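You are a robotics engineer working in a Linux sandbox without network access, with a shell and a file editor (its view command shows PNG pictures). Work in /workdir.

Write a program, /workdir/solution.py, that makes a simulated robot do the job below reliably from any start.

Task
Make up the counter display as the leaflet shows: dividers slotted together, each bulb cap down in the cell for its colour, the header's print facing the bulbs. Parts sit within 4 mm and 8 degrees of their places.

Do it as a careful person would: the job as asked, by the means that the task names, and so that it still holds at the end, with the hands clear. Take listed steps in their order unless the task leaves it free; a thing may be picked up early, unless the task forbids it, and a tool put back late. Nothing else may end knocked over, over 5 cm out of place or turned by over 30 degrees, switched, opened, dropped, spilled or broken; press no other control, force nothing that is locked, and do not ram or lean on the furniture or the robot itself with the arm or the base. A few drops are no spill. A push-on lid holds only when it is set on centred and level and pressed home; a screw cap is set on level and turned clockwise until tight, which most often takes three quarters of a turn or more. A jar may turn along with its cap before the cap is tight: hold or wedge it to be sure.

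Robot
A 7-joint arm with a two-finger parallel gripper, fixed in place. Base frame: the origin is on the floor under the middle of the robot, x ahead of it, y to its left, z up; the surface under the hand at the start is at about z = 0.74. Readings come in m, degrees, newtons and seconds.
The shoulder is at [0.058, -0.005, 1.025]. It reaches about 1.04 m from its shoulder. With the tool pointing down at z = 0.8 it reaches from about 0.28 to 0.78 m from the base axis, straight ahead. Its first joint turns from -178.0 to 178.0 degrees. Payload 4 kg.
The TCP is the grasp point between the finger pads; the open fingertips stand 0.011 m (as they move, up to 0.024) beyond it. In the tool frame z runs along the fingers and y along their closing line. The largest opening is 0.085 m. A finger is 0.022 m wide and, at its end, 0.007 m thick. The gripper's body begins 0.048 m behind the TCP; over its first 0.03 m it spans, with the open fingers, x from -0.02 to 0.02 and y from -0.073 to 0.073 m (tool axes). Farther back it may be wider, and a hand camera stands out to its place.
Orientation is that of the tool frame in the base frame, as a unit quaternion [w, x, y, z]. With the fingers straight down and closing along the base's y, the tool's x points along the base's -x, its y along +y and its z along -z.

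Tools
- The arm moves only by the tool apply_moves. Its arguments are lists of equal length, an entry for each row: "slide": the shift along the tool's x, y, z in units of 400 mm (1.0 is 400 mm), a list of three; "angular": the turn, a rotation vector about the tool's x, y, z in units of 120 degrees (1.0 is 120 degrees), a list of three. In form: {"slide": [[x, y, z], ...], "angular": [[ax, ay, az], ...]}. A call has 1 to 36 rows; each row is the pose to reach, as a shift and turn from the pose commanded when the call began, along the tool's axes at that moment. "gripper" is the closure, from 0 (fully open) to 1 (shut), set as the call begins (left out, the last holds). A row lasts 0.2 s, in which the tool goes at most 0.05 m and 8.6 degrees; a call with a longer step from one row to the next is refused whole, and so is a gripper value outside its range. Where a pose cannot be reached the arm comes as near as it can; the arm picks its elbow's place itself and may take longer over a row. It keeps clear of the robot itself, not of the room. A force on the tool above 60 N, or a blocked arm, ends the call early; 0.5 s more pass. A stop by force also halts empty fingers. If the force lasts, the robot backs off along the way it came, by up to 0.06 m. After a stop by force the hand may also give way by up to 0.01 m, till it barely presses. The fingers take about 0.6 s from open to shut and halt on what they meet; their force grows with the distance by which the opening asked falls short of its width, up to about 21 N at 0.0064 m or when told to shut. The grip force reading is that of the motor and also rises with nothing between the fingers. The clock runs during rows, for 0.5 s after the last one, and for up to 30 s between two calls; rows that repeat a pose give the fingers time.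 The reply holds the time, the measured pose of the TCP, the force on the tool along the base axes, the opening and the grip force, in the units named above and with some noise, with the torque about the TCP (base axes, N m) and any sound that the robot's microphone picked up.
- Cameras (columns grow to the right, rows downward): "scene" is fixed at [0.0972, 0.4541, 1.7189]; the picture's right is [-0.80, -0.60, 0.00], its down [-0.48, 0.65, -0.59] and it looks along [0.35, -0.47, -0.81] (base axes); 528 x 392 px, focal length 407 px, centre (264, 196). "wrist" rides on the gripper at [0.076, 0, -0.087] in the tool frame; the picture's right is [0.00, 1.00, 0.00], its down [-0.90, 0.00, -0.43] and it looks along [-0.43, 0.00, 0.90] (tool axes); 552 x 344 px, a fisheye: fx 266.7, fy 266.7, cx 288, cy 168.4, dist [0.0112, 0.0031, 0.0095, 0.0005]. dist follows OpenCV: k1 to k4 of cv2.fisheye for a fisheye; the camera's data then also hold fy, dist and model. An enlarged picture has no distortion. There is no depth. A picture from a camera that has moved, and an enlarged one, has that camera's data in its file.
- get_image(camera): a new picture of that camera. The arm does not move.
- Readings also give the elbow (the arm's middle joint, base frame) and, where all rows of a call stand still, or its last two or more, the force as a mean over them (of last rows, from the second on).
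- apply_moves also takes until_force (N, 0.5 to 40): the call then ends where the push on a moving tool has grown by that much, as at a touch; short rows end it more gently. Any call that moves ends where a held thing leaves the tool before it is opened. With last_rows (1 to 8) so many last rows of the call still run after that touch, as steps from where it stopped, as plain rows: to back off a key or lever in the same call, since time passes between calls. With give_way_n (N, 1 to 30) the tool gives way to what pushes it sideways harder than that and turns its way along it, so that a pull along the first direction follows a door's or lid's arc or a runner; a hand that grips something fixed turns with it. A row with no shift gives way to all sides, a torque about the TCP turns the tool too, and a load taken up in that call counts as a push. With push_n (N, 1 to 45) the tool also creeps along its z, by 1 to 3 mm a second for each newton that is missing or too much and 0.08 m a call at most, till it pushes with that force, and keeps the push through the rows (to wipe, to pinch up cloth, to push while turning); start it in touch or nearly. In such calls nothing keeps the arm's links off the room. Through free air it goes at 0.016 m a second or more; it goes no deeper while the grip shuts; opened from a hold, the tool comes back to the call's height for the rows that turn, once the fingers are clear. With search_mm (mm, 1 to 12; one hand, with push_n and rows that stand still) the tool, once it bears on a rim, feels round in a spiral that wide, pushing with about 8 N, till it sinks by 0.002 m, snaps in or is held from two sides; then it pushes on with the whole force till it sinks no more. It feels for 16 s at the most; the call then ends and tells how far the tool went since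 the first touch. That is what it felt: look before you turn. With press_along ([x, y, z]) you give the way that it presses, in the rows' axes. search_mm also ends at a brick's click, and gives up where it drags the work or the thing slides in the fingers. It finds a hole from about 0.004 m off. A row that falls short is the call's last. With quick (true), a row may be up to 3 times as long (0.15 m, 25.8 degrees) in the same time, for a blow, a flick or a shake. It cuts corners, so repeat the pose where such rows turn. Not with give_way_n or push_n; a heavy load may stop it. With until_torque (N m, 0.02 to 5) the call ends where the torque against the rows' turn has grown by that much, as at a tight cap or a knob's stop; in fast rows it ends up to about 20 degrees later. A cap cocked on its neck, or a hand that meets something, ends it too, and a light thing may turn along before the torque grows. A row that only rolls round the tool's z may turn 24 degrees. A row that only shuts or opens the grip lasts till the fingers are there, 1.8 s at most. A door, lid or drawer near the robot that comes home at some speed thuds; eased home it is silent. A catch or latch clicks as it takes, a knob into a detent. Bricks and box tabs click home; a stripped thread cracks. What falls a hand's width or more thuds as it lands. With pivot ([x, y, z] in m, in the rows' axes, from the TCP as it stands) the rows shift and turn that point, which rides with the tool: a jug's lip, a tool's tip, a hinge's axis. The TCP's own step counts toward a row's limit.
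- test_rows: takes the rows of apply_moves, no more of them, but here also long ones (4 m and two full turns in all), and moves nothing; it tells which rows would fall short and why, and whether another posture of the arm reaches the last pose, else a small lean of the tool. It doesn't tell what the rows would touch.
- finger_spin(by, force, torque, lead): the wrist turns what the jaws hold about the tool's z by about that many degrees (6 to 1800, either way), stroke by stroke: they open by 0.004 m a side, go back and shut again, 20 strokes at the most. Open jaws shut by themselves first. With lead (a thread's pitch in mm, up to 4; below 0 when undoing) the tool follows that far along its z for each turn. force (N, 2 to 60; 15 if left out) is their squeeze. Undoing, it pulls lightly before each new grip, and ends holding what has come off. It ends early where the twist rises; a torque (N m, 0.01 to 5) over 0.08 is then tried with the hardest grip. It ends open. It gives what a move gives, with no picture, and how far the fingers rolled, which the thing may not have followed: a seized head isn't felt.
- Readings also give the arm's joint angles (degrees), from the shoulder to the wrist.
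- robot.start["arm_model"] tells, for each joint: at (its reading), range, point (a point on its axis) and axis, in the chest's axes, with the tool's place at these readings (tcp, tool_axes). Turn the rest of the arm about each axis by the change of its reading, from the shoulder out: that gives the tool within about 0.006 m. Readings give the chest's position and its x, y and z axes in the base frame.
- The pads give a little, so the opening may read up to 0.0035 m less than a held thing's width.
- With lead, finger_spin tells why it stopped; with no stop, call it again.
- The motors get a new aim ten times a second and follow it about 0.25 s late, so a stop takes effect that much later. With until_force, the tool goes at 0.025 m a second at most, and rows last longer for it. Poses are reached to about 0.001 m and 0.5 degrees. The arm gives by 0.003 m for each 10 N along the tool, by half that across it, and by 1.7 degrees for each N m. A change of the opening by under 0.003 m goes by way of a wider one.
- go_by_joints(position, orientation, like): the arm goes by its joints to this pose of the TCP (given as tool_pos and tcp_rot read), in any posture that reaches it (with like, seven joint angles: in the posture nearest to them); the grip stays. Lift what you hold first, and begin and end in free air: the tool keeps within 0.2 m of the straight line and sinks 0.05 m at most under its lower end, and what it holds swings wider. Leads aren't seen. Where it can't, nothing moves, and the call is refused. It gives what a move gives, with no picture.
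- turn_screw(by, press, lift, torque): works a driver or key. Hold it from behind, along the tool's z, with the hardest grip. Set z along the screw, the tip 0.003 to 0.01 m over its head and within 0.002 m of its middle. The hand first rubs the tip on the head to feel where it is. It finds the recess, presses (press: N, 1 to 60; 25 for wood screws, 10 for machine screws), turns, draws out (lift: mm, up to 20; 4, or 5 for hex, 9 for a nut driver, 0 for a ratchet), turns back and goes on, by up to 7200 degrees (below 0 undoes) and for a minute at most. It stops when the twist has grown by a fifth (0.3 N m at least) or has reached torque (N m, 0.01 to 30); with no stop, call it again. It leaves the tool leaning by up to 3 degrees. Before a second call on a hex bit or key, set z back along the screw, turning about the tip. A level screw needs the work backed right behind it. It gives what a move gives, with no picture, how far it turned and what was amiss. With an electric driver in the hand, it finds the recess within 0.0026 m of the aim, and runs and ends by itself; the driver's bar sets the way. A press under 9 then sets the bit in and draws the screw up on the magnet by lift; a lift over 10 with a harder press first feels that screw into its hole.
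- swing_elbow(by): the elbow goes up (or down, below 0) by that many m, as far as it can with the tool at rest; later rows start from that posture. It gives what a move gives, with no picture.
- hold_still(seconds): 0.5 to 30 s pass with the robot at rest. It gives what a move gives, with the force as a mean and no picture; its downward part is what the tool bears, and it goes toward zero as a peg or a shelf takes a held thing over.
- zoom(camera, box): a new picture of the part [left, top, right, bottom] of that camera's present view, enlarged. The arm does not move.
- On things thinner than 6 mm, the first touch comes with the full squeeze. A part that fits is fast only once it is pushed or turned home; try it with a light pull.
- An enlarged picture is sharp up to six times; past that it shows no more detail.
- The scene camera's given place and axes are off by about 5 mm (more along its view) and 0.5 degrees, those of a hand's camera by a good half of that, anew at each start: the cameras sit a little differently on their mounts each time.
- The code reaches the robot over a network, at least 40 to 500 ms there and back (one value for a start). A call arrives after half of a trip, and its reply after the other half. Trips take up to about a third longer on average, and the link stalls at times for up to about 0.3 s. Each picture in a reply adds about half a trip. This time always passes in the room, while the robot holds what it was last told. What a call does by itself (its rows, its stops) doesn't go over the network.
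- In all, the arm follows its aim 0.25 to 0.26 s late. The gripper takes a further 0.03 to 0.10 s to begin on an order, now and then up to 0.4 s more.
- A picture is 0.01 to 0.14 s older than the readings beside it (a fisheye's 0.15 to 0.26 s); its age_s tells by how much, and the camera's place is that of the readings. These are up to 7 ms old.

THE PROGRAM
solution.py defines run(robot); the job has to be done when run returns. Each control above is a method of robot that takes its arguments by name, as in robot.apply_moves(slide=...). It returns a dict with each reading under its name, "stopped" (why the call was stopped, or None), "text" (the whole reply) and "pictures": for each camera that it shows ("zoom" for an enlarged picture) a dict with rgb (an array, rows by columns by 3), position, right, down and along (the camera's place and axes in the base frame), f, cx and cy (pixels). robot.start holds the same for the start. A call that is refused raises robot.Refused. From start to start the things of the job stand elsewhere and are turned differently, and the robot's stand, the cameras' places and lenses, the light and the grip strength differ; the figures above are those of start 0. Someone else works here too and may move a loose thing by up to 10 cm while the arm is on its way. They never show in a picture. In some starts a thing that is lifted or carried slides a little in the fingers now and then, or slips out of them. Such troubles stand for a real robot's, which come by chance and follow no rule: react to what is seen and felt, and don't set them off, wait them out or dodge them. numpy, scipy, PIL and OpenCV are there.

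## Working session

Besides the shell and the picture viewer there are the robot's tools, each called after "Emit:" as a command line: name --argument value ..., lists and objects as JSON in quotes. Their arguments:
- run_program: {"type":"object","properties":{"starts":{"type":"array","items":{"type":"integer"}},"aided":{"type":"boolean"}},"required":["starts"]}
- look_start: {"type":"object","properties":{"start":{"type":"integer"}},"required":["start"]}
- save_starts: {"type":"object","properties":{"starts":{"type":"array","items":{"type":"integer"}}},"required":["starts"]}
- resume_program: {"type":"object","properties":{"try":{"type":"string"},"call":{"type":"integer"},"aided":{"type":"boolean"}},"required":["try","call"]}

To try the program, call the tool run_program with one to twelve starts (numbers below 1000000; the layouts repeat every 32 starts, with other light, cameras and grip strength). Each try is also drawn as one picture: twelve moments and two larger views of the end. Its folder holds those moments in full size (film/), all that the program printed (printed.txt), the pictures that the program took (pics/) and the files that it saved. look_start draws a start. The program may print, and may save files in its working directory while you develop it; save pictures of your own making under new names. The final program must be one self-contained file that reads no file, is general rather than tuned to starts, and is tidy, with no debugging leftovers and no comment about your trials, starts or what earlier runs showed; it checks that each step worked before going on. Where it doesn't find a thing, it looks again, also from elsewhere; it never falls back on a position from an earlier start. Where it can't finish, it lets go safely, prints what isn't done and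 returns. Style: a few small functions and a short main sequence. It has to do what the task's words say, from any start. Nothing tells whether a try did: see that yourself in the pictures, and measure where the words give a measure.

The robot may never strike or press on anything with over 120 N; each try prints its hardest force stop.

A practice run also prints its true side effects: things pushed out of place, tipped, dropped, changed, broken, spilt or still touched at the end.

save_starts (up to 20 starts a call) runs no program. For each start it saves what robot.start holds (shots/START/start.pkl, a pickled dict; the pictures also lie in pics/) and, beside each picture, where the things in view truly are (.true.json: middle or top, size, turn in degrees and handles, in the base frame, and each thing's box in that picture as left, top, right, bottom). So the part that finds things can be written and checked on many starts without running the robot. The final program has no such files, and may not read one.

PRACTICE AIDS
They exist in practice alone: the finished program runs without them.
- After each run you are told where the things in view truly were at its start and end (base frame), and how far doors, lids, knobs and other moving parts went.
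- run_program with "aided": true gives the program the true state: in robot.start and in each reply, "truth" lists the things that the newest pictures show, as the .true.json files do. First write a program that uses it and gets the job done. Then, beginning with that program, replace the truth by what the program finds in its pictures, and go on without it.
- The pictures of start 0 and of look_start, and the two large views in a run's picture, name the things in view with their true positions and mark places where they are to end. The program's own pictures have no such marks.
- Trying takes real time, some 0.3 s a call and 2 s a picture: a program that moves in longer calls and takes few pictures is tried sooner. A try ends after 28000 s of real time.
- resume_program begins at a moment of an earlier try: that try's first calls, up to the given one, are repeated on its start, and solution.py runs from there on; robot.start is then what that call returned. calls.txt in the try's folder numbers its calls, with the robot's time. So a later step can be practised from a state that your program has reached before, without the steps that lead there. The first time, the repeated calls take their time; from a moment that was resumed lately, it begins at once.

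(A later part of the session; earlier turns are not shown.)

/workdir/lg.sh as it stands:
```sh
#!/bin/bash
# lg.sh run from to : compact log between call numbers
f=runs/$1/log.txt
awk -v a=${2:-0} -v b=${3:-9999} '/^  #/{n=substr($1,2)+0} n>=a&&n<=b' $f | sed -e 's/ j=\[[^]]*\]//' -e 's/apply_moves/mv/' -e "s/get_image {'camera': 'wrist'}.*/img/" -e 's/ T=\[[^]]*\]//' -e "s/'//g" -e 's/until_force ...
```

Emit:
run_program --starts '[97,98,110,120,122,123,126,112,114,115]' --aided true

```text
start 97: the program ran to its end; ended at 885 s after 417 calls; force stops 0; side effects: none; picture: runs/042_start97/film.png
truly, at the start (base frame, m): display tray middle [0.584, -0.193, 0.769], turned -137.0 degrees; long divider middle [0.819, -0.028, 0.761], turned -126.0 degrees; long divider middle [0.853, -0.052, 0.761], turned -126.0 degrees; short divider middle [0.716, 0.045, 0.761], turned -126.0 degrees; short divider middle [0.75, 0.021, 0.761], turned -126.0 degrees; short divider middle [0.784, -0.004, 0.761], turned -126.0 degrees; header card middle [0.885, -0.075, 0.823], turned -126.0 degrees; yellow party bulb middle [0.357, -0.594, 0.759], turned -121.0 degrees; blue party bulb middle [0.586, -0.585, 0.776], turned 75.0 degrees; green party bulb middle [0.228, -0.3, 0.776], turned 5.0 degrees; red party bulb middle [0.442, -0.388, 0.78], turned -135.0 degrees; blue party bulb middle [0.538, -0.439, 0.776], turned -121.0 degrees; green party bulb middle [0.126, -0.406, 0.776], turned -52.0 degrees; red party bulb middle [0.406, -0.487, 0.776], turned -164.0 degrees; yellow party bulb middle [0.359, -0.16, 0.776], turned -160.0 degrees; green party bulb middle [0.158, -0.504, 0.776], turned 48.0 degrees
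truly, at the end (base frame, m): display tray middle [0.587, -0.192, 0.769], turned -136.0 degrees; long divider middle [0.607, -0.211, 0.775], turned -136.0 degrees; long divider middle [0.563, -0.166, 0.775], turned -136.0 degrees; short divider middle [0.54, -0.232, 0.775], turned 134.0 degrees; short divider middle [0.585, -0.189, 0.775], turned 134.0 degrees; short divider middle [0.63, -0.146, 0.775], turned -46.0 degrees; header card middle [0.464, -0.088, 0.815], turned -123.0 degrees; yellow party bulb middle [0.609, -0.079, 0.78], turned -133.0 degrees; blue party bulb middle [0.652, -0.124, 0.78], turned 104.0 degrees; green party bulb middle [0.696, -0.169, 0.78], turned 63.0 degrees; red party bulb middle [0.563, -0.21, 0.78], turned -106.0 degrees; blue party bulb middle [0.564, -0.123, 0.78], turned -77.0 degrees; green party bulb middle [0.608, -0.167, 0.78], turned 7.0 degrees; red party bulb middle [0.474, -0.209, 0.78], turned -150.0 degrees; yellow party bulb middle [0.605, -0.255, 0.78], turned -146.0 degrees; green party bulb middle [0.52, -0.165, 0.78], turned 106.0 degrees
Not finished: the header would not go in. Not in place: 1 x header
calls 417 real s 744

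start 98: the program ran to its end; ended at 632 s after 326 calls; force stops 0; side effects: none; picture: runs/042_start98/film.png
truly, at the start (base frame, m): display tray middle [0.367, 0.42, 0.769], turned -56.0 degrees; long divider middle [0.22, 0.687, 0.761], turned -36.0 degrees; long divider middle [0.245, 0.721, 0.761], turned -36.0 degrees; short divider middle [0.146, 0.586, 0.761], turned -36.0 degrees; short divider middle [0.171, 0.62, 0.761], turned -36.0 degrees; short divider middle [0.195, 0.653, 0.761], turned -36.0 degrees; header card middle [0.268, 0.753, 0.823], turned -36.0 degrees; yellow party bulb middle [0.591, 0.233, 0.78], turned -46.0 degrees; blue party bulb middle [0.459, 0.056, 0.776], turned 156.0 degrees; green party bulb middle [0.731, 0.051, 0.776], turned 134.0 degrees; red party bulb middle [0.529, 0.009, 0.776], turned -145.0 degrees; blue party bulb middle [0.615, 0.414, 0.776], turned 146.0 degrees; green party bulb middle [0.718, 0.257, 0.776], turned -157.0 degrees; red party bulb middle [0.268, 0.159, 0.776], turned -3.0 degrees; yellow party bulb middle [0.685, -0.016, 0.776], turned -31.0 degrees; green party bulb middle [0.376, 0.114, 0.776], turned -157.0 degrees
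truly, at the end (base frame, m): display tray middle [0.367, 0.42, 0.769], turned -55.0 degrees; long divider middle [0.39, 0.435, 0.775], turned -55.0 degrees; long divider middle [0.339, 0.4, 0.775], turned -55.0 degrees; short divider middle [0.4, 0.367, 0.775], turned -146.0 degrees; short divider middle [0.364, 0.417, 0.775], turned -146.0 degrees; short divider middle [0.329, 0.468, 0.775], turned -146.0 degrees; header card middle [0.445, 0.476, 0.819], turned -55.0 degrees; yellow party bulb middle [0.418, 0.341, 0.78], turned -26.0 degrees; blue party bulb middle [0.311, 0.494, 0.78], turned -156.0 degrees; green party bulb middle [0.331, 0.357, 0.78], turned -177.0 degrees; red party bulb middle [0.366, 0.306, 0.78], turned -110.0 degrees; blue party bulb middle [0.468, 0.377, 0.78], turned 152.0 degrees; green party bulb middle [0.347, 0.443, 0.78], turned -122.0 degrees; red party bulb middle [0.382, 0.392, 0.78], turned 17.0 degrees; yellow party bulb middle [0.26, 0.458, 0.78], turned 19.0 degrees; green party bulb middle [0.362, 0.53, 0.78], turned -122.0 degrees
calls 326 real s 555

start 110: the program ran to its end; ended at 702 s after 373 calls; force stops 0; side effects: none; picture: runs/042_start110/film.png
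truly, at the start (base frame, m): display tray middle [0.382, 0.456, 0.769], turned 45.0 degrees; long divider middle [0.167, 0.706, 0.761], turned -24.0 degrees; long divider middle [0.184, 0.745, 0.761], turned -24.0 degrees; short divider middle [0.116, 0.591, 0.761], turned -24.0 degrees; short divider middle [0.133, 0.63, 0.761], turned -24.0 degrees; short divider middle [0.15, 0.668, 0.761], turned -24.0 degrees; header card middle [0.199, 0.781, 0.823], turned -24.0 degrees; yellow party bulb middle [0.598, 0.312, 0.776], turned 72.0 degrees; blue party bulb middle [0.732, 0.099, 0.776], turned 112.0 degrees; green party bulb middle [0.726, 0.319, 0.776], turned 100.0 degrees; red party bulb middle [0.665, -0.001, 0.776], turned -103.0 degrees; blue party bulb middle [0.573, 0.169, 0.78], turned -45.0 degrees; green party bulb middle [0.495, 0.058, 0.776], turned -51.0 degrees; red party bulb middle [0.158, 0.42, 0.776], turned -32.0 degrees; yellow party bulb middle [0.23, 0.295, 0.776], turned -20.0 degrees; green party bulb middle [0.407, 0.251, 0.776], turned -44.0 degrees
truly, at the end (base frame, m): display tray middle [0.382, 0.456, 0.769], turned 45.0 degrees; long divider middle [0.362, 0.475, 0.775], turned 45.0 degrees; long divider middle [0.406, 0.431, 0.775], turned -135.0 degrees; short divider middle [0.427, 0.497, 0.775], turned -45.0 degrees; short divider middle [0.384, 0.453, 0.775], turned -45.0 degrees; short divider middle [0.34, 0.41, 0.775], turned -45.0 degrees; header card middle [0.175, 0.702, 0.757], turned -25.0 degrees; yellow party bulb middle [0.45, 0.519, 0.78], turned 87.0 degrees; blue party bulb middle [0.406, 0.388, 0.78], turned 143.0 degrees; green party bulb middle [0.362, 0.432, 0.78], turned 130.0 degrees; red party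 bulb middle [0.494, 0.476, 0.78], turned -43.0 degrees; blue party bulb middle [0.319, 0.388, 0.78], turned -15.0 degrees; green party bulb middle [0.45, 0.432, 0.78], turned -129.0 degrees; red party bulb middle [0.406, 0.475, 0.78], turned -62.0 degrees; yellow party bulb middle [0.363, 0.519, 0.78], turned -35.0 degrees; green party bulb middle [0.275, 0.431, 0.78], turned -29.0 degrees
Not finished: a header could not be taken. Not in place: 1 x header
calls 373 real s 588

start 120: the program ran to its end; ended at 398 s after 201 calls; force stops 0; side effects: none; picture: runs/042_start120/film.png
truly, at the start (base frame, m): display tray middle [0.303, 0.515, 0.769], turned -45.0 degrees; long divider middle [0.045, 0.735, 0.761], turned -30.0 degrees; long divider middle [0.066, 0.772, 0.761], turned -30.0 degrees; short divider middle [-0.019, 0.626, 0.761], turned -30.0 degrees; short divider middle [0.003, 0.663, 0.761], turned -30.0 degrees; short divider middle [0.024, 0.699, 0.761], turned -30.0 degrees; header card middle [0.086, 0.806, 0.823], turned -30.0 degrees; yellow party bulb middle [0.715, 0.412, 0.776], turned 109.0 degrees; blue party bulb middle [0.381, 0.238, 0.776], turned -25.0 degrees; green party bulb middle [0.53, 0.572, 0.776], turned 18.0 degrees; red party bulb middle [0.625, 0.275, 0.78], turned -49.0 degrees; blue party bulb middle [0.619, 0.446, 0.776], turned -131.0 degrees; green party bulb middle [0.561, 0.493, 0.776], turned -38.0 degrees; red party bulb middle [0.447, 0.153, 0.776], turned -166.0 degrees; yellow party bulb middle [0.159, 0.441, 0.776], turned 141.0 degrees; green party bulb middle [0.677, 0.33, 0.776], turned 124.0 degrees
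truly, at the end (base frame, m): display tray middle [0.302, 0.515, 0.769], turned -45.0 degrees; long divider middle [0.32, 0.535, 0.775], turned -45.0 degrees; long divider middle [0.276, 0.491, 0.775], turned -45.0 degrees; short divider middle [0.342, 0.469, 0.775], turned -135.0 degrees; short divider middle [0.299, 0.513, 0.775], turned -135.0 degrees; short divider middle [0.255, 0.557, 0.775], turned -135.0 degrees; header card middle [0.086, 0.806, 0.823], turned -30.0 degrees; yellow party bulb middle [0.715, 0.412, 0.776], turned 109.0 degrees; blue party bulb middle [0.381, 0.238, 0.776], turned -25.0 degrees; green party bulb middle [0.531, 0.087, 0.759], turned 14.0 degrees; red party bulb middle [0.625, 0.275, 0.78], turned -49.0 degrees; blue party bulb middle [0.619, 0.446, 0.776], turned -131.0 degrees; green party bulb middle [0.485, 0.16, 0.759], turned -146.0 degrees; red party bulb middle [0.409, 0.141, 0.759], turned -172.0 degrees; yellow party bulb middle [0.159, 0.441, 0.776], turned 141.0 degrees; green party bulb middle [0.541, -0.029, 0.758], turned 69.0 degrees
Not finished: a green bulb could not be put into its cell. Not in place: 12 x bulb, 1 x header
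calls 201 real s 331

start 122: the program ran to its end; ended at 763 s after 371 calls; force stops 0; side effects: cd header is still touched; picture: runs/042_start122/film.png
truly, at the start (base frame, m): display tray middle [0.387, 0.393, 0.769], turned 135.0 degrees; long divider middle [0.224, 0.657, 0.761], turned -19.0 degrees; long divider middle [0.238, 0.697, 0.761], turned -19.0 degrees; short divider middle [0.183, 0.538, 0.761], turned -19.0 degrees; short divider middle [0.196, 0.578, 0.761], turned -19.0 degrees; short divider middle [0.21, 0.618, 0.761], turned -19.0 degrees; header card middle [0.251, 0.734, 0.823], turned -19.0 degrees; yellow party bulb middle [0.661, 0.449, 0.776], turned -130.0 degrees; blue party bulb middle [0.469, 0.102, 0.776], turned 177.0 degrees; green party bulb middle [0.732, 0.169, 0.78], turned -45.0 degrees; red party bulb middle [0.791, 0.264, 0.776], turned 24.0 degrees; blue party bulb middle [0.393, 0.143, 0.776], turned -64.0 degrees; green party bulb middle [0.568, 0.042, 0.776], turned -16.0 degrees; red party bulb middle [0.526, 0.552, 0.776], turned -51.0 degrees; yellow party bulb middle [0.735, 0.332, 0.776], turned -147.0 degrees; green party bulb middle [0.644, 0.082, 0.78], turned -45.0 degrees
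truly, at the end (base frame, m): display tray middle [0.398, 0.372, 0.769], turned 137.0 degrees; long divider middle [0.379, 0.353, 0.775], turned -43.0 degrees; long divider middle [0.421, 0.398, 0.775], turned -43.0 degrees; short divider middle [0.355, 0.418, 0.775], turned 47.0 degrees; short divider middle [0.399, 0.376, 0.775], turned -133.0 degrees; short divider middle [0.445, 0.333, 0.775], turned -133.0 degrees; header card middle [0.113, 0.13, 0.103], turned 139.0 degrees; yellow party bulb middle [0.335, 0.351, 0.78], turned -114.0 degrees; blue party bulb middle [0.469, 0.311, 0.78], turned -151.0 degrees; green party bulb middle [0.42, 0.442, 0.78], turned -13.0 degrees; red party bulb middle [0.375, 0.484, 0.78], turned 70.0 degrees; blue party bulb middle [0.289, 0.39, 0.781], turned -18.0 degrees; green party bulb middle [0.426, 0.266, 0.78], turned 15.0 degrees; red party bulb middle [0.38, 0.308, 0.78], turned -50.0 degrees; yellow party bulb middle [0.333, 0.442, 0.781], turned -118.0 degrees; green party bulb middle [0.422, 0.353, 0.78], turned -13.0 degrees
Not finished: the header would not go in. Not in place: 1 x header
calls 371 real s 638

start 123: the program ran to its end; ended at 609 s after 303 calls; force stops 0; side effects: none; picture: runs/042_start123/film.png
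truly, at the start (base frame, m): display tray middle [0.263, 0.509, 0.769], turned 45.0 degrees; long divider middle [0.055, 0.736, 0.761], turned -59.0 degrees; long divider middle [0.091, 0.758, 0.761], turned -59.0 degrees; short divider middle [-0.053, 0.67, 0.761], turned -59.0 degrees; short divider middle [-0.017, 0.692, 0.761], turned -59.0 degrees; short divider middle [0.019, 0.714, 0.761], turned -59.0 degrees; header card middle [0.124, 0.778, 0.823], turned -59.0 degrees; yellow party bulb middle [0.631, 0.09, 0.776], turned 81.0 degrees; blue party bulb middle [0.493, 0.035, 0.776], turned -35.0 degrees; green party bulb middle [0.729, 0.223, 0.776], turned -161.0 degrees; red party bulb middle [0.375, 0.394, 0.776], turned -90.0 degrees; blue party bulb middle [0.546, 0.412, 0.776], turned -43.0 degrees; green party bulb middle [0.306, 0.333, 0.776], turned 32.0 degrees; red party bulb middle [0.416, 0.121, 0.776], turned -99.0 degrees; yellow party bulb middle [0.639, 0.373, 0.776], turned -5.0 degrees; green party bulb middle [0.503, 0.152, 0.78], turned -45.0 degrees
truly, at the end (base frame, m): display tray middle [0.263, 0.509, 0.769], turned 45.0 degrees; long divider middle [0.244, 0.528, 0.775], turned 45.0 degrees; long divider middle [0.288, 0.485, 0.775], turned -135.0 degrees; short divider middle [0.31, 0.55, 0.775], turned -45.0 degrees; short divider middle [0.265, 0.507, 0.775], turned -45.0 degrees; short divider middle [0.221, 0.463, 0.775], turned -45.0 degrees; header card middle [0.197, 0.577, 0.819], turned 45.0 degrees; yellow party bulb middle [0.243, 0.397, 0.78], turned 141.0 degrees; blue party bulb middle [0.288, 0.44, 0.78], turned 24.0 degrees; green party bulb middle [0.332, 0.484, 0.78], turned -117.0 degrees; red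 party bulb middle [0.199, 0.529, 0.78], turned -60.0 degrees; blue party bulb middle [0.199, 0.441, 0.78], turned -13.0 degrees; green party bulb middle [0.155, 0.485, 0.78], turned 47.0 degrees; red party bulb middle [0.375, 0.528, 0.78], turned -54.0 degrees; yellow party bulb middle [0.332, 0.571, 0.78], turned 40.0 degrees; green party bulb middle [0.244, 0.484, 0.78], turned 15.0 degrees
calls 303 real s 514

start 126: the program ran to its end; ended at 845 s after 396 calls; force stops 0; side effects: none; picture: runs/042_start126/film.png
truly, at the start (base frame, m): display tray middle [0.349, 0.519, 0.769], turned -141.0 degrees; long divider middle [0.128, 0.718, 0.761], turned -37.0 degrees; long divider middle [0.153, 0.751, 0.761], turned -37.0 degrees; short divider middle [0.052, 0.618, 0.761], turned -37.0 degrees; short divider middle [0.077, 0.651, 0.761], turned -37.0 degrees; short divider middle [0.103, 0.684, 0.761], turned -37.0 degrees; header card middle [0.177, 0.783, 0.823], turned -37.0 degrees; yellow party bulb middle [0.538, 0.292, 0.78], turned -45.0 degrees; blue party bulb middle [0.242, 0.219, 0.776], turned -107.0 degrees; green party bulb middle [0.688, 0.455, 0.776], turned -29.0 degrees; red party bulb middle [0.494, 0.336, 0.78], turned -45.0 degrees; blue party bulb middle [0.466, 0.044, 0.776], turned -96.0 degrees; green party bulb middle [0.411, 0.102, 0.776], turned -127.0 degrees; red party bulb middle [0.681, 0.147, 0.776], turned 71.0 degrees; yellow party bulb middle [0.206, 0.38, 0.776], turned 136.0 degrees; green party bulb middle [0.62, 0.324, 0.776], turned 28.0 degrees
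truly, at the end (base frame, m): display tray middle [0.352, 0.52, 0.769], turned -141.0 degrees; long divider middle [0.369, 0.498, 0.775], turned 39.0 degrees; long divider middle [0.33, 0.546, 0.775], turned -141.0 degrees; short divider middle [0.301, 0.483, 0.775], turned -51.0 degrees; short divider middle [0.35, 0.522, 0.775], turned -51.0 degrees; short divider middle [0.398, 0.561, 0.775], turned -51.0 degrees; header card middle [0.411, 0.444, 0.819], turned -141.0 degrees; yellow party bulb middle [0.277, 0.464, 0.78], turned -22.0 degrees; blue party bulb middle [0.316, 0.417, 0.78], turned -99.0 degrees; green party bulb middle [0.462, 0.532, 0.78], turned -6.0 degrees; red party bulb middle [0.413, 0.493, 0.78], turned -53.0 degrees; blue party bulb middle [0.423, 0.581, 0.78], turned -57.0 degrees; green party bulb middle [0.286, 0.551, 0.78], turned -89.0 degrees; red party bulb middle [0.238, 0.513, 0.78], turned 125.0 degrees; yellow party bulb middle [0.364, 0.455, 0.78], turned 114.0 degrees; green party bulb middle [0.374, 0.542, 0.78], turned 52.0 degrees
calls 391 real s 688

start 112: the program ran to its end; ended at 672 s after 343 calls; force stops 0; side effects: none; picture: runs/042_start112/film.png
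truly, at the start (base frame, m): display tray middle [0.251, 0.424, 0.769], turned -124.0 degrees; long divider middle [0.073, 0.684, 0.761], turned -34.0 degrees; long divider middle [0.096, 0.719, 0.761], turned -34.0 degrees; short divider middle [0.003, 0.579, 0.761], turned -34.0 degrees; short divider middle [0.026, 0.614, 0.761], turned -34.0 degrees; short divider middle [0.049, 0.649, 0.761], turned -34.0 degrees; header card middle [0.118, 0.752, 0.823], turned -34.0 degrees; yellow party bulb middle [0.374, 0.597, 0.776], turned 148.0 degrees; blue party bulb middle [0.466, 0.076, 0.776], turned 56.0 degrees; green party bulb middle [0.756, 0.342, 0.776], turned 29.0 degrees; red party bulb middle [0.611, 0.449, 0.776], turned 127.0 degrees; blue party bulb middle [0.473, 0.484, 0.776], turned 26.0 degrees; green party bulb middle [0.647, 0.062, 0.776], turned -73.0 degrees; red party bulb middle [0.654, 0.363, 0.776], turned -101.0 degrees; yellow party bulb middle [0.494, 0.248, 0.78], turned -45.0 degrees; green party bulb middle [0.551, -0.002, 0.776], turned 31.0 degrees
truly, at the end (base frame, m): display tray middle [0.247, 0.425, 0.769], turned -124.0 degrees; long divider middle [0.271, 0.41, 0.775], turned -124.0 degrees; long divider middle [0.219, 0.445, 0.775], turned -124.0 degrees; short divider middle [0.21, 0.376, 0.775], turned -34.0 degrees; short divider middle [0.245, 0.427, 0.775], turned -34.0 degrees; short divider middle [0.28, 0.479, 0.775], turned -34.0 degrees; header card middle [0.327, 0.37, 0.819], turned -124.0 degrees; yellow party bulb middle [0.279, 0.366, 0.78], turned 144.0 degrees; blue party bulb middle [0.296, 0.504, 0.78], turned 113.0 degrees; green party bulb middle [0.348, 0.47, 0.78], turned 40.0 degrees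; red party bulb middle [0.226, 0.401, 0.78], turned 153.0 degrees; blue party bulb middle [0.244, 0.314, 0.78], turned 37.0 degrees; green party bulb middle [0.175, 0.436, 0.78], turned -2.0 degrees; red party bulb middle [0.142, 0.384, 0.78], turned -45.0 degrees; yellow party bulb middle [0.192, 0.348, 0.78], turned -19.0 degrees; green party bulb middle [0.261, 0.453, 0.78], turned 102.0 degrees
calls 343 real s 564

start 114: the program ran to its end; ended at 611 s after 313 calls; force stops 0; side effects: none; picture: runs/042_start114/film.png
truly, at the start (base frame, m): display tray middle [0.438, 0.421, 0.769], turned 46.0 degrees; long divider middle [0.217, 0.582, 0.761], turned -41.0 degrees; long divider middle [0.244, 0.613, 0.761], turned -41.0 degrees; short divider middle [0.135, 0.486, 0.761], turned -41.0 degrees; short divider middle [0.162, 0.518, 0.761], turned -41.0 degrees; short divider middle [0.189, 0.55, 0.761], turned -41.0 degrees; header card middle [0.27, 0.644, 0.823], turned -41.0 degrees; yellow party bulb middle [0.676, 0.062, 0.776], turned -101.0 degrees; blue party bulb middle [0.657, 0.378, 0.776], turned 124.0 degrees; green party bulb middle [0.587, 0.029, 0.776], turned -109.0 degrees; red party bulb middle [0.238, 0.297, 0.776], turned -70.0 degrees; blue party bulb middle [0.573, 0.169, 0.78], turned -45.0 degrees; green party bulb middle [0.489, 0.048, 0.776], turned -83.0 degrees; red party bulb middle [0.431, 0.115, 0.776], turned 98.0 degrees; yellow party bulb middle [0.306, 0.254, 0.776], turned 79.0 degrees; green party bulb middle [0.354, 0.198, 0.776], turned -139.0 degrees
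truly, at the end (base frame, m): display tray middle [0.432, 0.427, 0.769], turned 46.0 degrees; long divider middle [0.412, 0.447, 0.775], turned -134.0 degrees; long divider middle [0.457, 0.403, 0.775], turned -134.0 degrees; short divider middle [0.477, 0.47, 0.775], turned -45.0 degrees; short divider middle [0.435, 0.425, 0.775], turned -44.0 degrees; short divider middle [0.392, 0.38, 0.775], turned -44.0 degrees; header card middle [0.362, 0.492, 0.819], turned 46.0 degrees; yellow party bulb middle [0.416, 0.315, 0.78], turned -69.0 degrees; blue party bulb middle [0.454, 0.535, 0.78], turned 141.0 degrees; green party bulb middle [0.501, 0.405, 0.78], turned -78.0 degrees; red party bulb middle [0.368, 0.446, 0.78], turned -68.0 degrees; blue party bulb middle [0.458, 0.36, 0.78], turned -13.0 degrees; green party bulb middle [0.41, 0.403, 0.781], turned -36.0 degrees; red party bulb middle [0.456, 0.448, 0.78], turned 129.0 degrees; yellow party bulb middle [0.411, 0.491, 0.78], turned 94.0 degrees; green party bulb middle [0.325, 0.4, 0.78], turned -91.0 degrees
calls 313 real s 532

start 115: the program ran to its end; ended at 720 s after 313 calls; force stops 0; side effects: none; picture: runs/042_start115/film.png
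truly, at the start (base frame, m): display tray middle [0.439, 0.102, 0.769], turned 179.0 degrees; long divider middle [0.425, 0.401, 0.761], turned -75.0 degrees; long divider middle [0.465, 0.412, 0.761], turned -75.0 degrees; short divider middle [0.303, 0.368, 0.761], turned -75.0 degrees; short divider middle [0.344, 0.379, 0.761], turned -75.0 degrees; short divider middle [0.384, 0.39, 0.761], turned -75.0 degrees; header card middle [0.504, 0.422, 0.823], turned -75.0 degrees; yellow party bulb middle [0.258, 0.025, 0.776], turned 117.0 degrees; blue party bulb middle [0.532, -0.156, 0.776], turned -105.0 degrees; green party bulb middle [0.593, -0.295, 0.776], turned 100.0 degrees; red party bulb middle [0.646, -0.176, 0.776], turned 56.0 degrees; blue party bulb middle [0.284, -0.077, 0.776], turned -19.0 degrees; green party bulb middle [0.494, -0.431, 0.776], turned -9.0 degrees; red party bulb middle [0.373, -0.065, 0.776], turned 71.0 degrees; yellow party bulb middle [0.502, -0.066, 0.776], turned 111.0 degrees; green party bulb middle [0.401, -0.483, 0.776], turned 0.0 degrees
truly, at the end (base frame, m): display tray middle [0.439, 0.102, 0.769], turned 179.0 degrees; long divider middle [0.44, 0.074, 0.775], turned 179.0 degrees; long divider middle [0.44, 0.136, 0.775], turned 179.0 degrees; short divider middle [0.377, 0.106, 0.775], turned -90.0 degrees; short divider middle [0.439, 0.105, 0.775], turned -90.0 degrees; short divider middle [0.501, 0.104, 0.775], turned -90.0 degrees; header card middle [0.437, 0.006, 0.819], turned 179.0 degrees; yellow party bulb middle [0.346, 0.107, 0.78], turned 176.0 degrees; blue party bulb middle [0.533, 0.104, 0.78], turned -75.0 degrees; green party bulb middle [0.531, 0.042, 0.78], turned 129.0 degrees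; red party bulb middle [0.408, 0.106, 0.78], turned 86.0 degrees; blue party bulb middle [0.346, 0.045, 0.78], turned 10.0 degrees; green party bulb middle [0.47, 0.104, 0.78], turned 50.0 degrees; red party bulb middle [0.47, 0.042, 0.78], turned 101.0 degrees; yellow party bulb middle [0.408, 0.044, 0.78], turned 126.0 degrees; green party bulb middle [0.409, 0.168, 0.78], turned 90.0 degrees
calls 313 real s 562
```

```bash
cd /workdir; python dev/ev.py 42 | sed -e 's/#[0-9]* short 1[012]; //g' | cut -c1-1800
```

```text
042_start97 (18 puts): #139 pressed 0 10; #140 pressed 1 -1; #155 short 9; #156 pressed 0 9; #157 pressed 1 -1; #173 pressed 0 3; #190 pressed 0 0; #231 put aside at [ 0.0426 -0.4829  0.74  ] 0.06698449; #241 lying bulb at [ 0.043 -0.484  0.762] cap toward 106; #283 pressed 0 3; #299 pressed 0 0; #409 short 73; #411 put aside at [ 0.5019 -0.0322  0.74  ] 0.069999985
042_start98 (18 puts): #109 short 7; #110 pressed 0 0; #157 pressed 0 5; #158 pressed 1 -1; #170 slid bulb [ 0.6 -1.  -3.6] tilt 0; #174 short 9; #175 pressed 0 6; #176 pressed 1 -1; #223 pressed 0 4; #271 pressed 0 1; #326 header print 0.72393245 True
042_start110 (17 puts): #178 pressed 0 1; #253 lying bulb at [0.404 0.106 0.762] cap toward -28; #287 SLIP p=[0.1962, 0.773, 0.9382]; #287 card slipped; #297 SLIP p=[0.264, 0.6686, 1.0091]; #297 card slipped
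042_start112 (18 puts): #141 pressed 0 11; #142 pressed 1 1; #195 pressed 0 1; #211 short 9; #212 pressed 0 -1; #224 put aside at [0.3886 0.3525 0.74  ] 0.055999994; #249 lying bulb at [0.377 0.341 0.762] cap toward 50; #259 pressed 0 0; #266 lying bulb at [0.275 0.216 0.762] cap toward -27; #292 pressed 0 1; #308 pressed 0 1; #343 header print 0.5769968 True
042_start114 (18 puts): #24 slid divider [-1.4  0.3  2.8] tilt 3; #121 slid bulb [ 0.8  1.3 -3.2] tilt 0; #136 slid bulb [ 0.9 -0.1 -3.4] tilt 0; #155 short 9; #156 pressed 0 0; #187 pressed 0 6; #188 pressed 1 2; #200 tray moved 0.0014 0.0073; #246 pressed 0 0; #262 pressed 0 1; #313 header print 0.72180545 True
042_start115 (18 puts): #137 pressed 0 0; #244 pressed 0 0; #262 pressed 0 2; #313 header print 0.53935105 True
042_start120 (7 puts): #30 divider not seated; #38 short 4; #42 divider not seated; #48 slid divider [-0.3 -0.  -6. ] tilt 4; #51 short 3; #125 put aside at [0.5246 0.1009 0.74  ] 0.035; #140 put aside at [0.512  0.1368 0.74  ] 0.0179845; #161 put aside at [ 0.5496 -0.0168  0.74  ] 0.024984498; #176 lying bulb at [ 0.544 -0.017  0.762] cap toward 0; #179 untangle [31.1, 36.0, 47.6, 136.2, -121.4, 32.2, -60.1]; #191 put aside at [0.5368 0.0754 0.74  ] 0.053937998
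042_start122 (18 puts): #0 untangle [-137.8, -39.7, -74.6, 89.2, -38.7, 100.4, -120.7]; #27 slid divider [ 1.1 -0.3  3. ] tilt 3; #204 slid bulb [ 0.  -0.4 -3.7] tilt 1; #363 short 26; #365 put aside at [0.2411 0.4368 0.74  ] 0.020984499
042_start123 (18 puts): #147 pressed 0 2; #176 pressed 0 1; #192 pressed 0 0; #206 short 9; #207 pressed 0 5; #208 pressed 1 -1; #303 header print 0.7334132 True
042_start126 (18 puts): #53 SLIP p=[0.1932, 0.6642, 0.9701]; #53 card slipped; #59 strip 0.85 [0.114 0.7   0.756] top toward 52 slope 0.3; #61 edge grip off [-0.0012 -0.0004 -0.0006]; #66 flipped; #71 strip 0.84 [0.251 0.465 0.791] top toward 52 slope -1.7; #76 strip 0.88 [0.25  0.465 0.791] top toward 52 slope 0.2; #78 edge grip off [-0.0002 -0.0004 -0.001 ]; #82 slid divider [  0.2   0.3 -12. ] tilt 102; #87 strip 0.88 [0.272 0.472 0.791] top toward 39 slope -0.5; #97 strip 0.88 [0.271 0.472 0.791] top toward 39 slope 0.8; #99 edge grip off [ 0.0004 -0.0004 -0.0001]; #105 flipped; #110 strip 0.88 [0.317 0.509 0.791] top toward -141 slope -0.6; #127 untangle [81.9, 50.3, 41.5, 74.0, 146.6, -67.7, 90.4]; #139 untangle [80.9, 69.0, 70.4, 49.7, 118.4, -89.7, -86.6]; #157 short 5; #189 short 9; #190 pressed 0 -1; #206 pressed 0 10; #207 pressed 1 0; #233 slid bulb [ 0.1  1.1 -5.9] tilt 1; #236 short 9; #237 pressed 0 -1; #281 pressed 0 5; #311 pressed 0 0; #391 header print 0.60057855 True
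```

```bash
cd /workdir && ./lg.sh 042_start97 335 417 230 | awk 'NR<50 || NR%6==0' | cut -c1-230; echo; tail -22 runs/042_start97/log.txt | cut -c1-260
```

```text
  #335 mv {rows: 2} t=763.9 p=[0.6476, -0.267, 0.9301] F=[-2.0, 0.4, 1.6] w=0.0028 g=21.5  
   header at [-3.5  4.2 26.7] [-2.   0.4  1.6] [-0.13 -0.17 -0.15]
  #336 mv {rows: 3} t=765.4 p=[0.6503, -0.2648, 0.9349] F=[-1.6, -0.8, -0.3] w=0.0025 g=21.1  
  #337 mv {rows: 2} t=766.8 p=[0.6508, -0.2649, 0.9339] F=[-2.1, -1.7, 1.2] w=0.0025 g=21.0  
   header at [-7.3  4.9 30.5] [-2.1 -1.7  1.2] [-0.11 -0.23  0.04]
  #338 mv {rows: 3} t=768.4 p=[0.6537, -0.262, 0.9365] F=[-3.2, -1.0, 0.4] w=0.0025 g=21.2  
  #339 mv {rows: 2} t=769.8 p=[0.6531, -0.2623, 0.9359] F=[-2.7, -2.0, 1.2] w=0.0025 g=21.4  
   header at [-10.7   4.5  32.5] [-2.7 -2.   1.2] [-0.08 -0.26  0.08]
  #340 mv {rows: 3} t=771.3 p=[0.6573, -0.2606, 0.9389] F=[-3.2, -1.6, 1.4] w=0.0027 g=21.8  
  #341 mv {rows: 2} t=772.6 p=[0.657, -0.2603, 0.9373] F=[-2.8, -1.9, 0.9] w=0.0027 g=21.5  
   header at [-15.    5.7  33.9] [-2.8 -1.9  0.9] [-0.06 -0.23  0.12]
  #342 mv {rows: 3} t=774.2 p=[0.6596, -0.2557, 0.9414] F=[-2.3, -1.6, 0.4] w=0.0022 g=21.0  
  #343 mv {rows: 2} t=775.5 p=[0.6596, -0.2561, 0.9405] F=[-3.0, -2.4, 2.6] w=0.0022 g=21.4  
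   header at [-19.7   4.4  37.1] [-3.  -2.4  2.6] [-0.09 -0.24  0.09]
  #344 mv {rows: 3} t=777.1 p=[0.6623, -0.2535, 0.9439] F=[-3.1, -0.9, 1.4] w=0.0022 g=21.0  
  #345 mv {rows: 2} t=778.4 p=[0.6621, -0.2538, 0.9431] F=[-2.9, -1.9, 2.5] w=0.0022 g=21.5  
   header at [-23.1   4.5  39.7] [-2.9 -1.9  2.5] [-0.06 -0.24  0.06]
  #346 mv {rows: 3} t=779.9 p=[0.6649, -0.2509, 0.9457] F=[-3.6, -2.2, 1.9] w=0.0022 g=21.2  
  #347 mv {rows: 2} t=781.3 p=[0.6649, -0.2509, 0.9453] F=[-3.8, -2.6, 3.7] w=0.0022 g=21.7  
   header at [-27.2   4.3  41.9] [-3.8 -2.6  3.7] [-0.13 -0.34  0.12]
  #348 mv {rows: 3} t=783.0 p=[0.6682, -0.248, 0.9475] F=[-3.2, -1.6, 1.8] w=0.0022 g=21.6  
  #349 mv {rows: 2} t=784.4 p=[0.6685, -0.2482, 0.9473] F=[-2.9, -2.6, 3.0] w=0.0022 g=21.4  
   header at [-31.6   4.8  43.9] [-2.9 -2.6  3. ] [-0.11 -0.32  0.07]
  #350 mv {rows: 3} t=785.9 p=[0.6712, -0.2456, 0.9494] F=[-3.2, -2.3, 3.5] w=0.0022 g=21.9  
  #351 mv {rows: 2} t=787.2 p=[0.6708, -0.2459, 0.9481] F=[-2.7, -2.8, 3.6] w=0.0022 g=21.1  
   header at [-34.9   4.7  44.7] [-2.7 -2.8  3.6] [-0.08 -0.32  0.09]
  #352 mv {rows: 3} t=788.8 p=[0.6744, -0.243, 0.9504] F=[-2.8, -2.7, 1.5] w=0.0022 g=21.2  
  #353 mv {rows: 2} t=790.2 p=[0.6741, -0.2432, 0.9499] F=[-3.3, -1.7, 2.6] w=0.0022 g=21.4  
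   header at [-39.1   4.9  46.5] [-3.3 -1.7  2.6] [-0.1  -0.3   0.09]
  #354 mv {rows: 3} t=791.7 p=[0.6763, -0.2401, 0.9526] F=[-1.5, -0.7, -0.4] w=0.0022 g=21.4  
  #355 mv {rows: 2} t=793.1 p=[0.6766, -0.2406, 0.9523] F=[-2.5, -1.5, 1.8] w=0.0022 g=21.4  
   header at [-42.7   4.8  48.9] [-2.5 -1.5  1.8] [-0.09 -0.26  0.07]
  #356 mv {rows: 3} t=794.6 p=[0.6792, -0.2377, 0.9543] F=[-3.0, -1.4, 2.8] w=0.0022 g=21.6  
  #357 mv {rows: 2} t=795.9 p=[0.6793, -0.2374, 0.9542] F=[-2.4, -3.3, 2.8] w=0.0022 g=21.7  
   header at [-46.9   4.3  50.8] [-2.4 -3.3  2.8] [-0.07 -0.37  0.06]
  #358 mv {rows: 3} t=797.5 p=[0.6824, -0.2331, 0.9563] F=[-2.3, -1.9, 2.4] w=0.0022 g=21.3  
  #359 mv {rows: 2} t=798.8 p=[0.682, -0.2332, 0.9548] F=[-0.9, -1.2, 1.1] w=0.0022 g=21.3  
   header at [-51.7   3.   51.4] [-0.9 -1.2  1.1] [-0.08 -0.31  0.06]
  #360 mv {rows: 3} t=800.3 p=[0.6854, -0.2314, 0.959] F=[-2.0, -1.2, 2.7] w=0.0022 g=21.7  
  #361 mv {rows: 2} t=801.7 p=[0.6851, -0.2315, 0.9586] F=[-1.8, -1.5, 3.0] w=0.0022 g=21.5  
   header at [-55.2   3.9  55.2] [-1.8 -1.5  3. ] [-0.09 -0.27  0.03]
  #362 mv {rows: 3} t=803.2 p=[0.688, -0.2274, 0.9614] F=[-2.3, -1.3, 2.3] w=0.0022 g=21.1  
  #363 mv {rows: 2} t=804.6 p=[0.6879, -0.2278, 0.9591] F=[-2.1, -1.8, 2.3] w=0.0022 g=21.5  
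   header at [-59.7   3.1  55.7] [-2.1 -1.8  2.3] [-0.02 -0.32  0.01]
  #364 mv {rows: 3} t=806.2 p=[0.691, -0.2249, 0.9634] F=[-1.6, -3.2, 2.2] w=0.0022 g=21.2  
  #365 mv {rows: 2} t=807.6 p=[0.6915, -0.2253, 0.9633] F=[-2.3, -1.1, 2.8] w=0.0022 g=21.3  
   header at [-64.1   3.8  59.9] [-2.3 -1.1  2.8] [-0.1  -0.33  0.1 ]
  #366 mv {rows: 3} t=809.3 p=[0.6946, -0.2229, 0.9646] F=[-1.9, -1.3, 1.8] w=0.0022 g=21.6  
  #367 mv {rows: 2} t=810.6 p=[0.6944, -0.2228, 0.9645] F=[-2.5, -1.7, 2.7] w=0.0022 g=21.5  
  #370 mv {rows: 3} t=815.0 p=[0.7014, -0.2169, 0.9682] F=[-2.5, -0.1, -0.3] w=0.0022 g=21.1  
  #374 mv {rows: 3} t=820.8 p=[0.7063, -0.2115, 0.9723] F=[-1.3, -0.7, 0.7] w=0.0022 g=20.9  
  #378 mv {rows: 3} t=827.0 p=[0.7115, -0.206, 0.9773] F=[-2.7, -1.4, 1.4] w=0.0022 g=21.3  
  #382 mv {rows: 3} t=832.9 p=[0.7179, -0.2008, 0.981] F=[-1.7, -1.5, 0.9] w=0.0022 g=21.2  
  #386 mv {rows: 2} t=838.5 p=[0.7216, -0.1977, 0.9809] F=[-0.5, 0.5, 2.9] w=0.0022 g=21.4  
   header at [-99.9   3.6  76.1] [-1.  -0.4  2.5] [-0.07 -0.17  0.01]
  #393 mv {rows: 2} t=848.2 p=[0.7219, -0.198, 0.9809] F=[-0.9, -0.5, 6.3] w=0.0028 g=21.4  
  #396 mv {rows: 2} t=852.3 p=[0.7213, -0.1985, 0.9805] F=[-2.5, 0.0, 11.6] w=0.0028 g=21.5  
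  #399 mv {rows: 3} t=856.5 p=[0.7191, -0.2012, 0.9798] F=[-1.1, 0.5, 10.1] w=0.0028 g=21.6  
  #403 mv {rows: 3} t=862.3 p=[0.7135, -0.2052, 0.9752] F=[0.8, 1.5, -0.2] w=0.0024 g=21.4  
  #407 mv {rows: 2} t=867.8 p=[0.7099, -0.2088, 0.977] F=[-2.2, 0.3, 5.3] w=0.0024 g=21.2  
   short of seat 0.07325644320059466
  #414 mv {gripper: 0.796, rows: 1} t=880.4 p=[0.5016, -0.0325, 0.9366] F=[0.4, -0.4, 0.4] w=0.0165 g=0.0  

  #403 apply_moves {'rows': 3} t=862.3 p=[0.7135, -0.2052, 0.9752] F=[0.8, 1.5, -0.2] T=[0.27, -0.08, 0.04] w=0.0024 g=21.4 j=[-26, 53, -7, 38, -8, 82, 66]  
  #404 apply_moves {'rows': 2} t=863.6 p=[0.7132, -0.2056, 0.975] F=[-0.6, 0.3, 2.3] T=[0.31, -0.16, 0.04] w=0.0024 g=20.9 j=[-26, 53, -7, 39, -8, 82, 66]  
   header at [-93.4   4.2  71.6] [-0.6  0.3  2.3] [-0.12  0.33  0.04]
  #405 apply_moves {'rows': 3} t=865.2 p=[0.7099, -0.2091, 0.977] F=[-0.9, 0.8, 0.2] T=[0.18, 0.05, 0.03] w=0.0024 g=21.5 j=[-26, 53, -7, 38, -8, 83, 66]  
  #406 apply_moves {'rows': 2} t=866.5 p=[0.7098, -0.2088, 0.977] F=[-0.2, 1.3, 2.2] T=[0.17, 0.05, 0.06] w=0.0024 g=21.5 j=[-26, 53, -7, 39, -8, 83, 66]  
   header at [-88.7   4.2  73.6] [-0.2  1.3  2.2] [-0.16  0.08  0.06]
  #407 apply_moves {'rows': 2} t=867.8 p=[0.7099, -0.2088, 0.977] F=[-2.2, 0.3, 5.3] T=[0.19, 0.07, 0.04] w=0.0024 g=21.2 j=[-26, 53, -7, 39, -8, 82, 66]  
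   header at [-88.8   4.3  73.6] [-2.2  0.3  5.3] [-0.19  0.08  0.04]
  #408 apply_moves {'rows': 2} t=869.1 p=[0.7097, -0.2093, 0.9768] F=[-1.7, 0.2, 6.8] T=[0.22, 0.02, 0.03] w=0.0029 g=21.7 j=[-26, 52, -7, 39, -8, 82, 66]  
   header at [-88.3   4.5  73.4] [-1.7  0.2  6.8] [-0.17  0.14  0.03]
  #409 apply_moves {'rows': 2} t=870.5 p=[0.7099, -0.2094, 0.9767] F=[-2.5, 0.3, 9.0] T=[0.22, 0.01, 0.1] w=0.0029 g=21.3 j=[-26, 52, -7, 39, -8, 82, 66]  
   header at [-88.4   4.7  73.3] [-2.5  0.3  9. ] [-0.17  0.14  0.1 ]
   short of seat 0.07325644320059466
  #410 apply_moves {'rows': 9} t=873.3 p=[0.5166, -0.1438, 1.0405] F=[0.7, 0.1, -0.1] T=[0.0, -0.03, 0.0] w=0.0023 g=20.7 j=[-19, 24, -2, 77, 1, 80, 65]  
  #411 get_image {'camera': 'wrist'} t=None p=None F=None T=None w=None g=None j=[]  taken
NOTE put aside at [ 0.5019 -0.0322  0.74  ] 0.069999985
  #412 apply_moves {'rows': 7} t=876.5 p=[0.5004, -0.0324, 0.9644] F=[-0.5, -0.4, 0.0] T=[0.01, 0.0, 0.0] w=0.0023 g=21.4 j=[-22, 20, -10, 101, -13, 55, 76]  
  #413 apply_moves {'until_force': 6.0, 'rows': 36} t=879.1 p=[0.5015, -0.0326, 0.9367] F=[0.2, -0.3, 0.4] T=[0.09, 0.03, 0.02] w=0.0023 g=21.0 j=[-22, 22, -10, 104, -14, 50, 78] stopped in row 8: the force on the tool changed by as much as was asked; the comm
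  #414 apply_moves {'gripper': 0.796, 'rows': 1} t=880.4 p=[0.5016, -0.0325, 0.9366] F=[0.4, -0.4, 0.4] T=[0.03, 0.01, 0.01] w=0.0165 g=0.0 j=[-22, 22, -10, 104, -14, 50, 78]  
  #415 apply_moves {'rows': 5} t=882.4 p=[0.4978, -0.0394, 0.9873] F=[0.5, -0.2, -0.6] T=[0.01, 0.01, 0.0] w=0.0165 g=0.0 j=[-23, 18, -10, 99, -13, 59, 77]  
  #416 apply_moves {'rows': 6} t=884.6 p=[0.4968, -0.0369, 1.0451] F=[0.6, 0.8, 0.5] T=[-0.01, 0.03, -0.02] w=0.0165 g=0.0 j=[-12, 19, -11, 84, 4, 78, 73]  
  #417 get_image {'camera': 'wrist'} t=None p=None F=None T=None w=None g=None j=[]  taken
```

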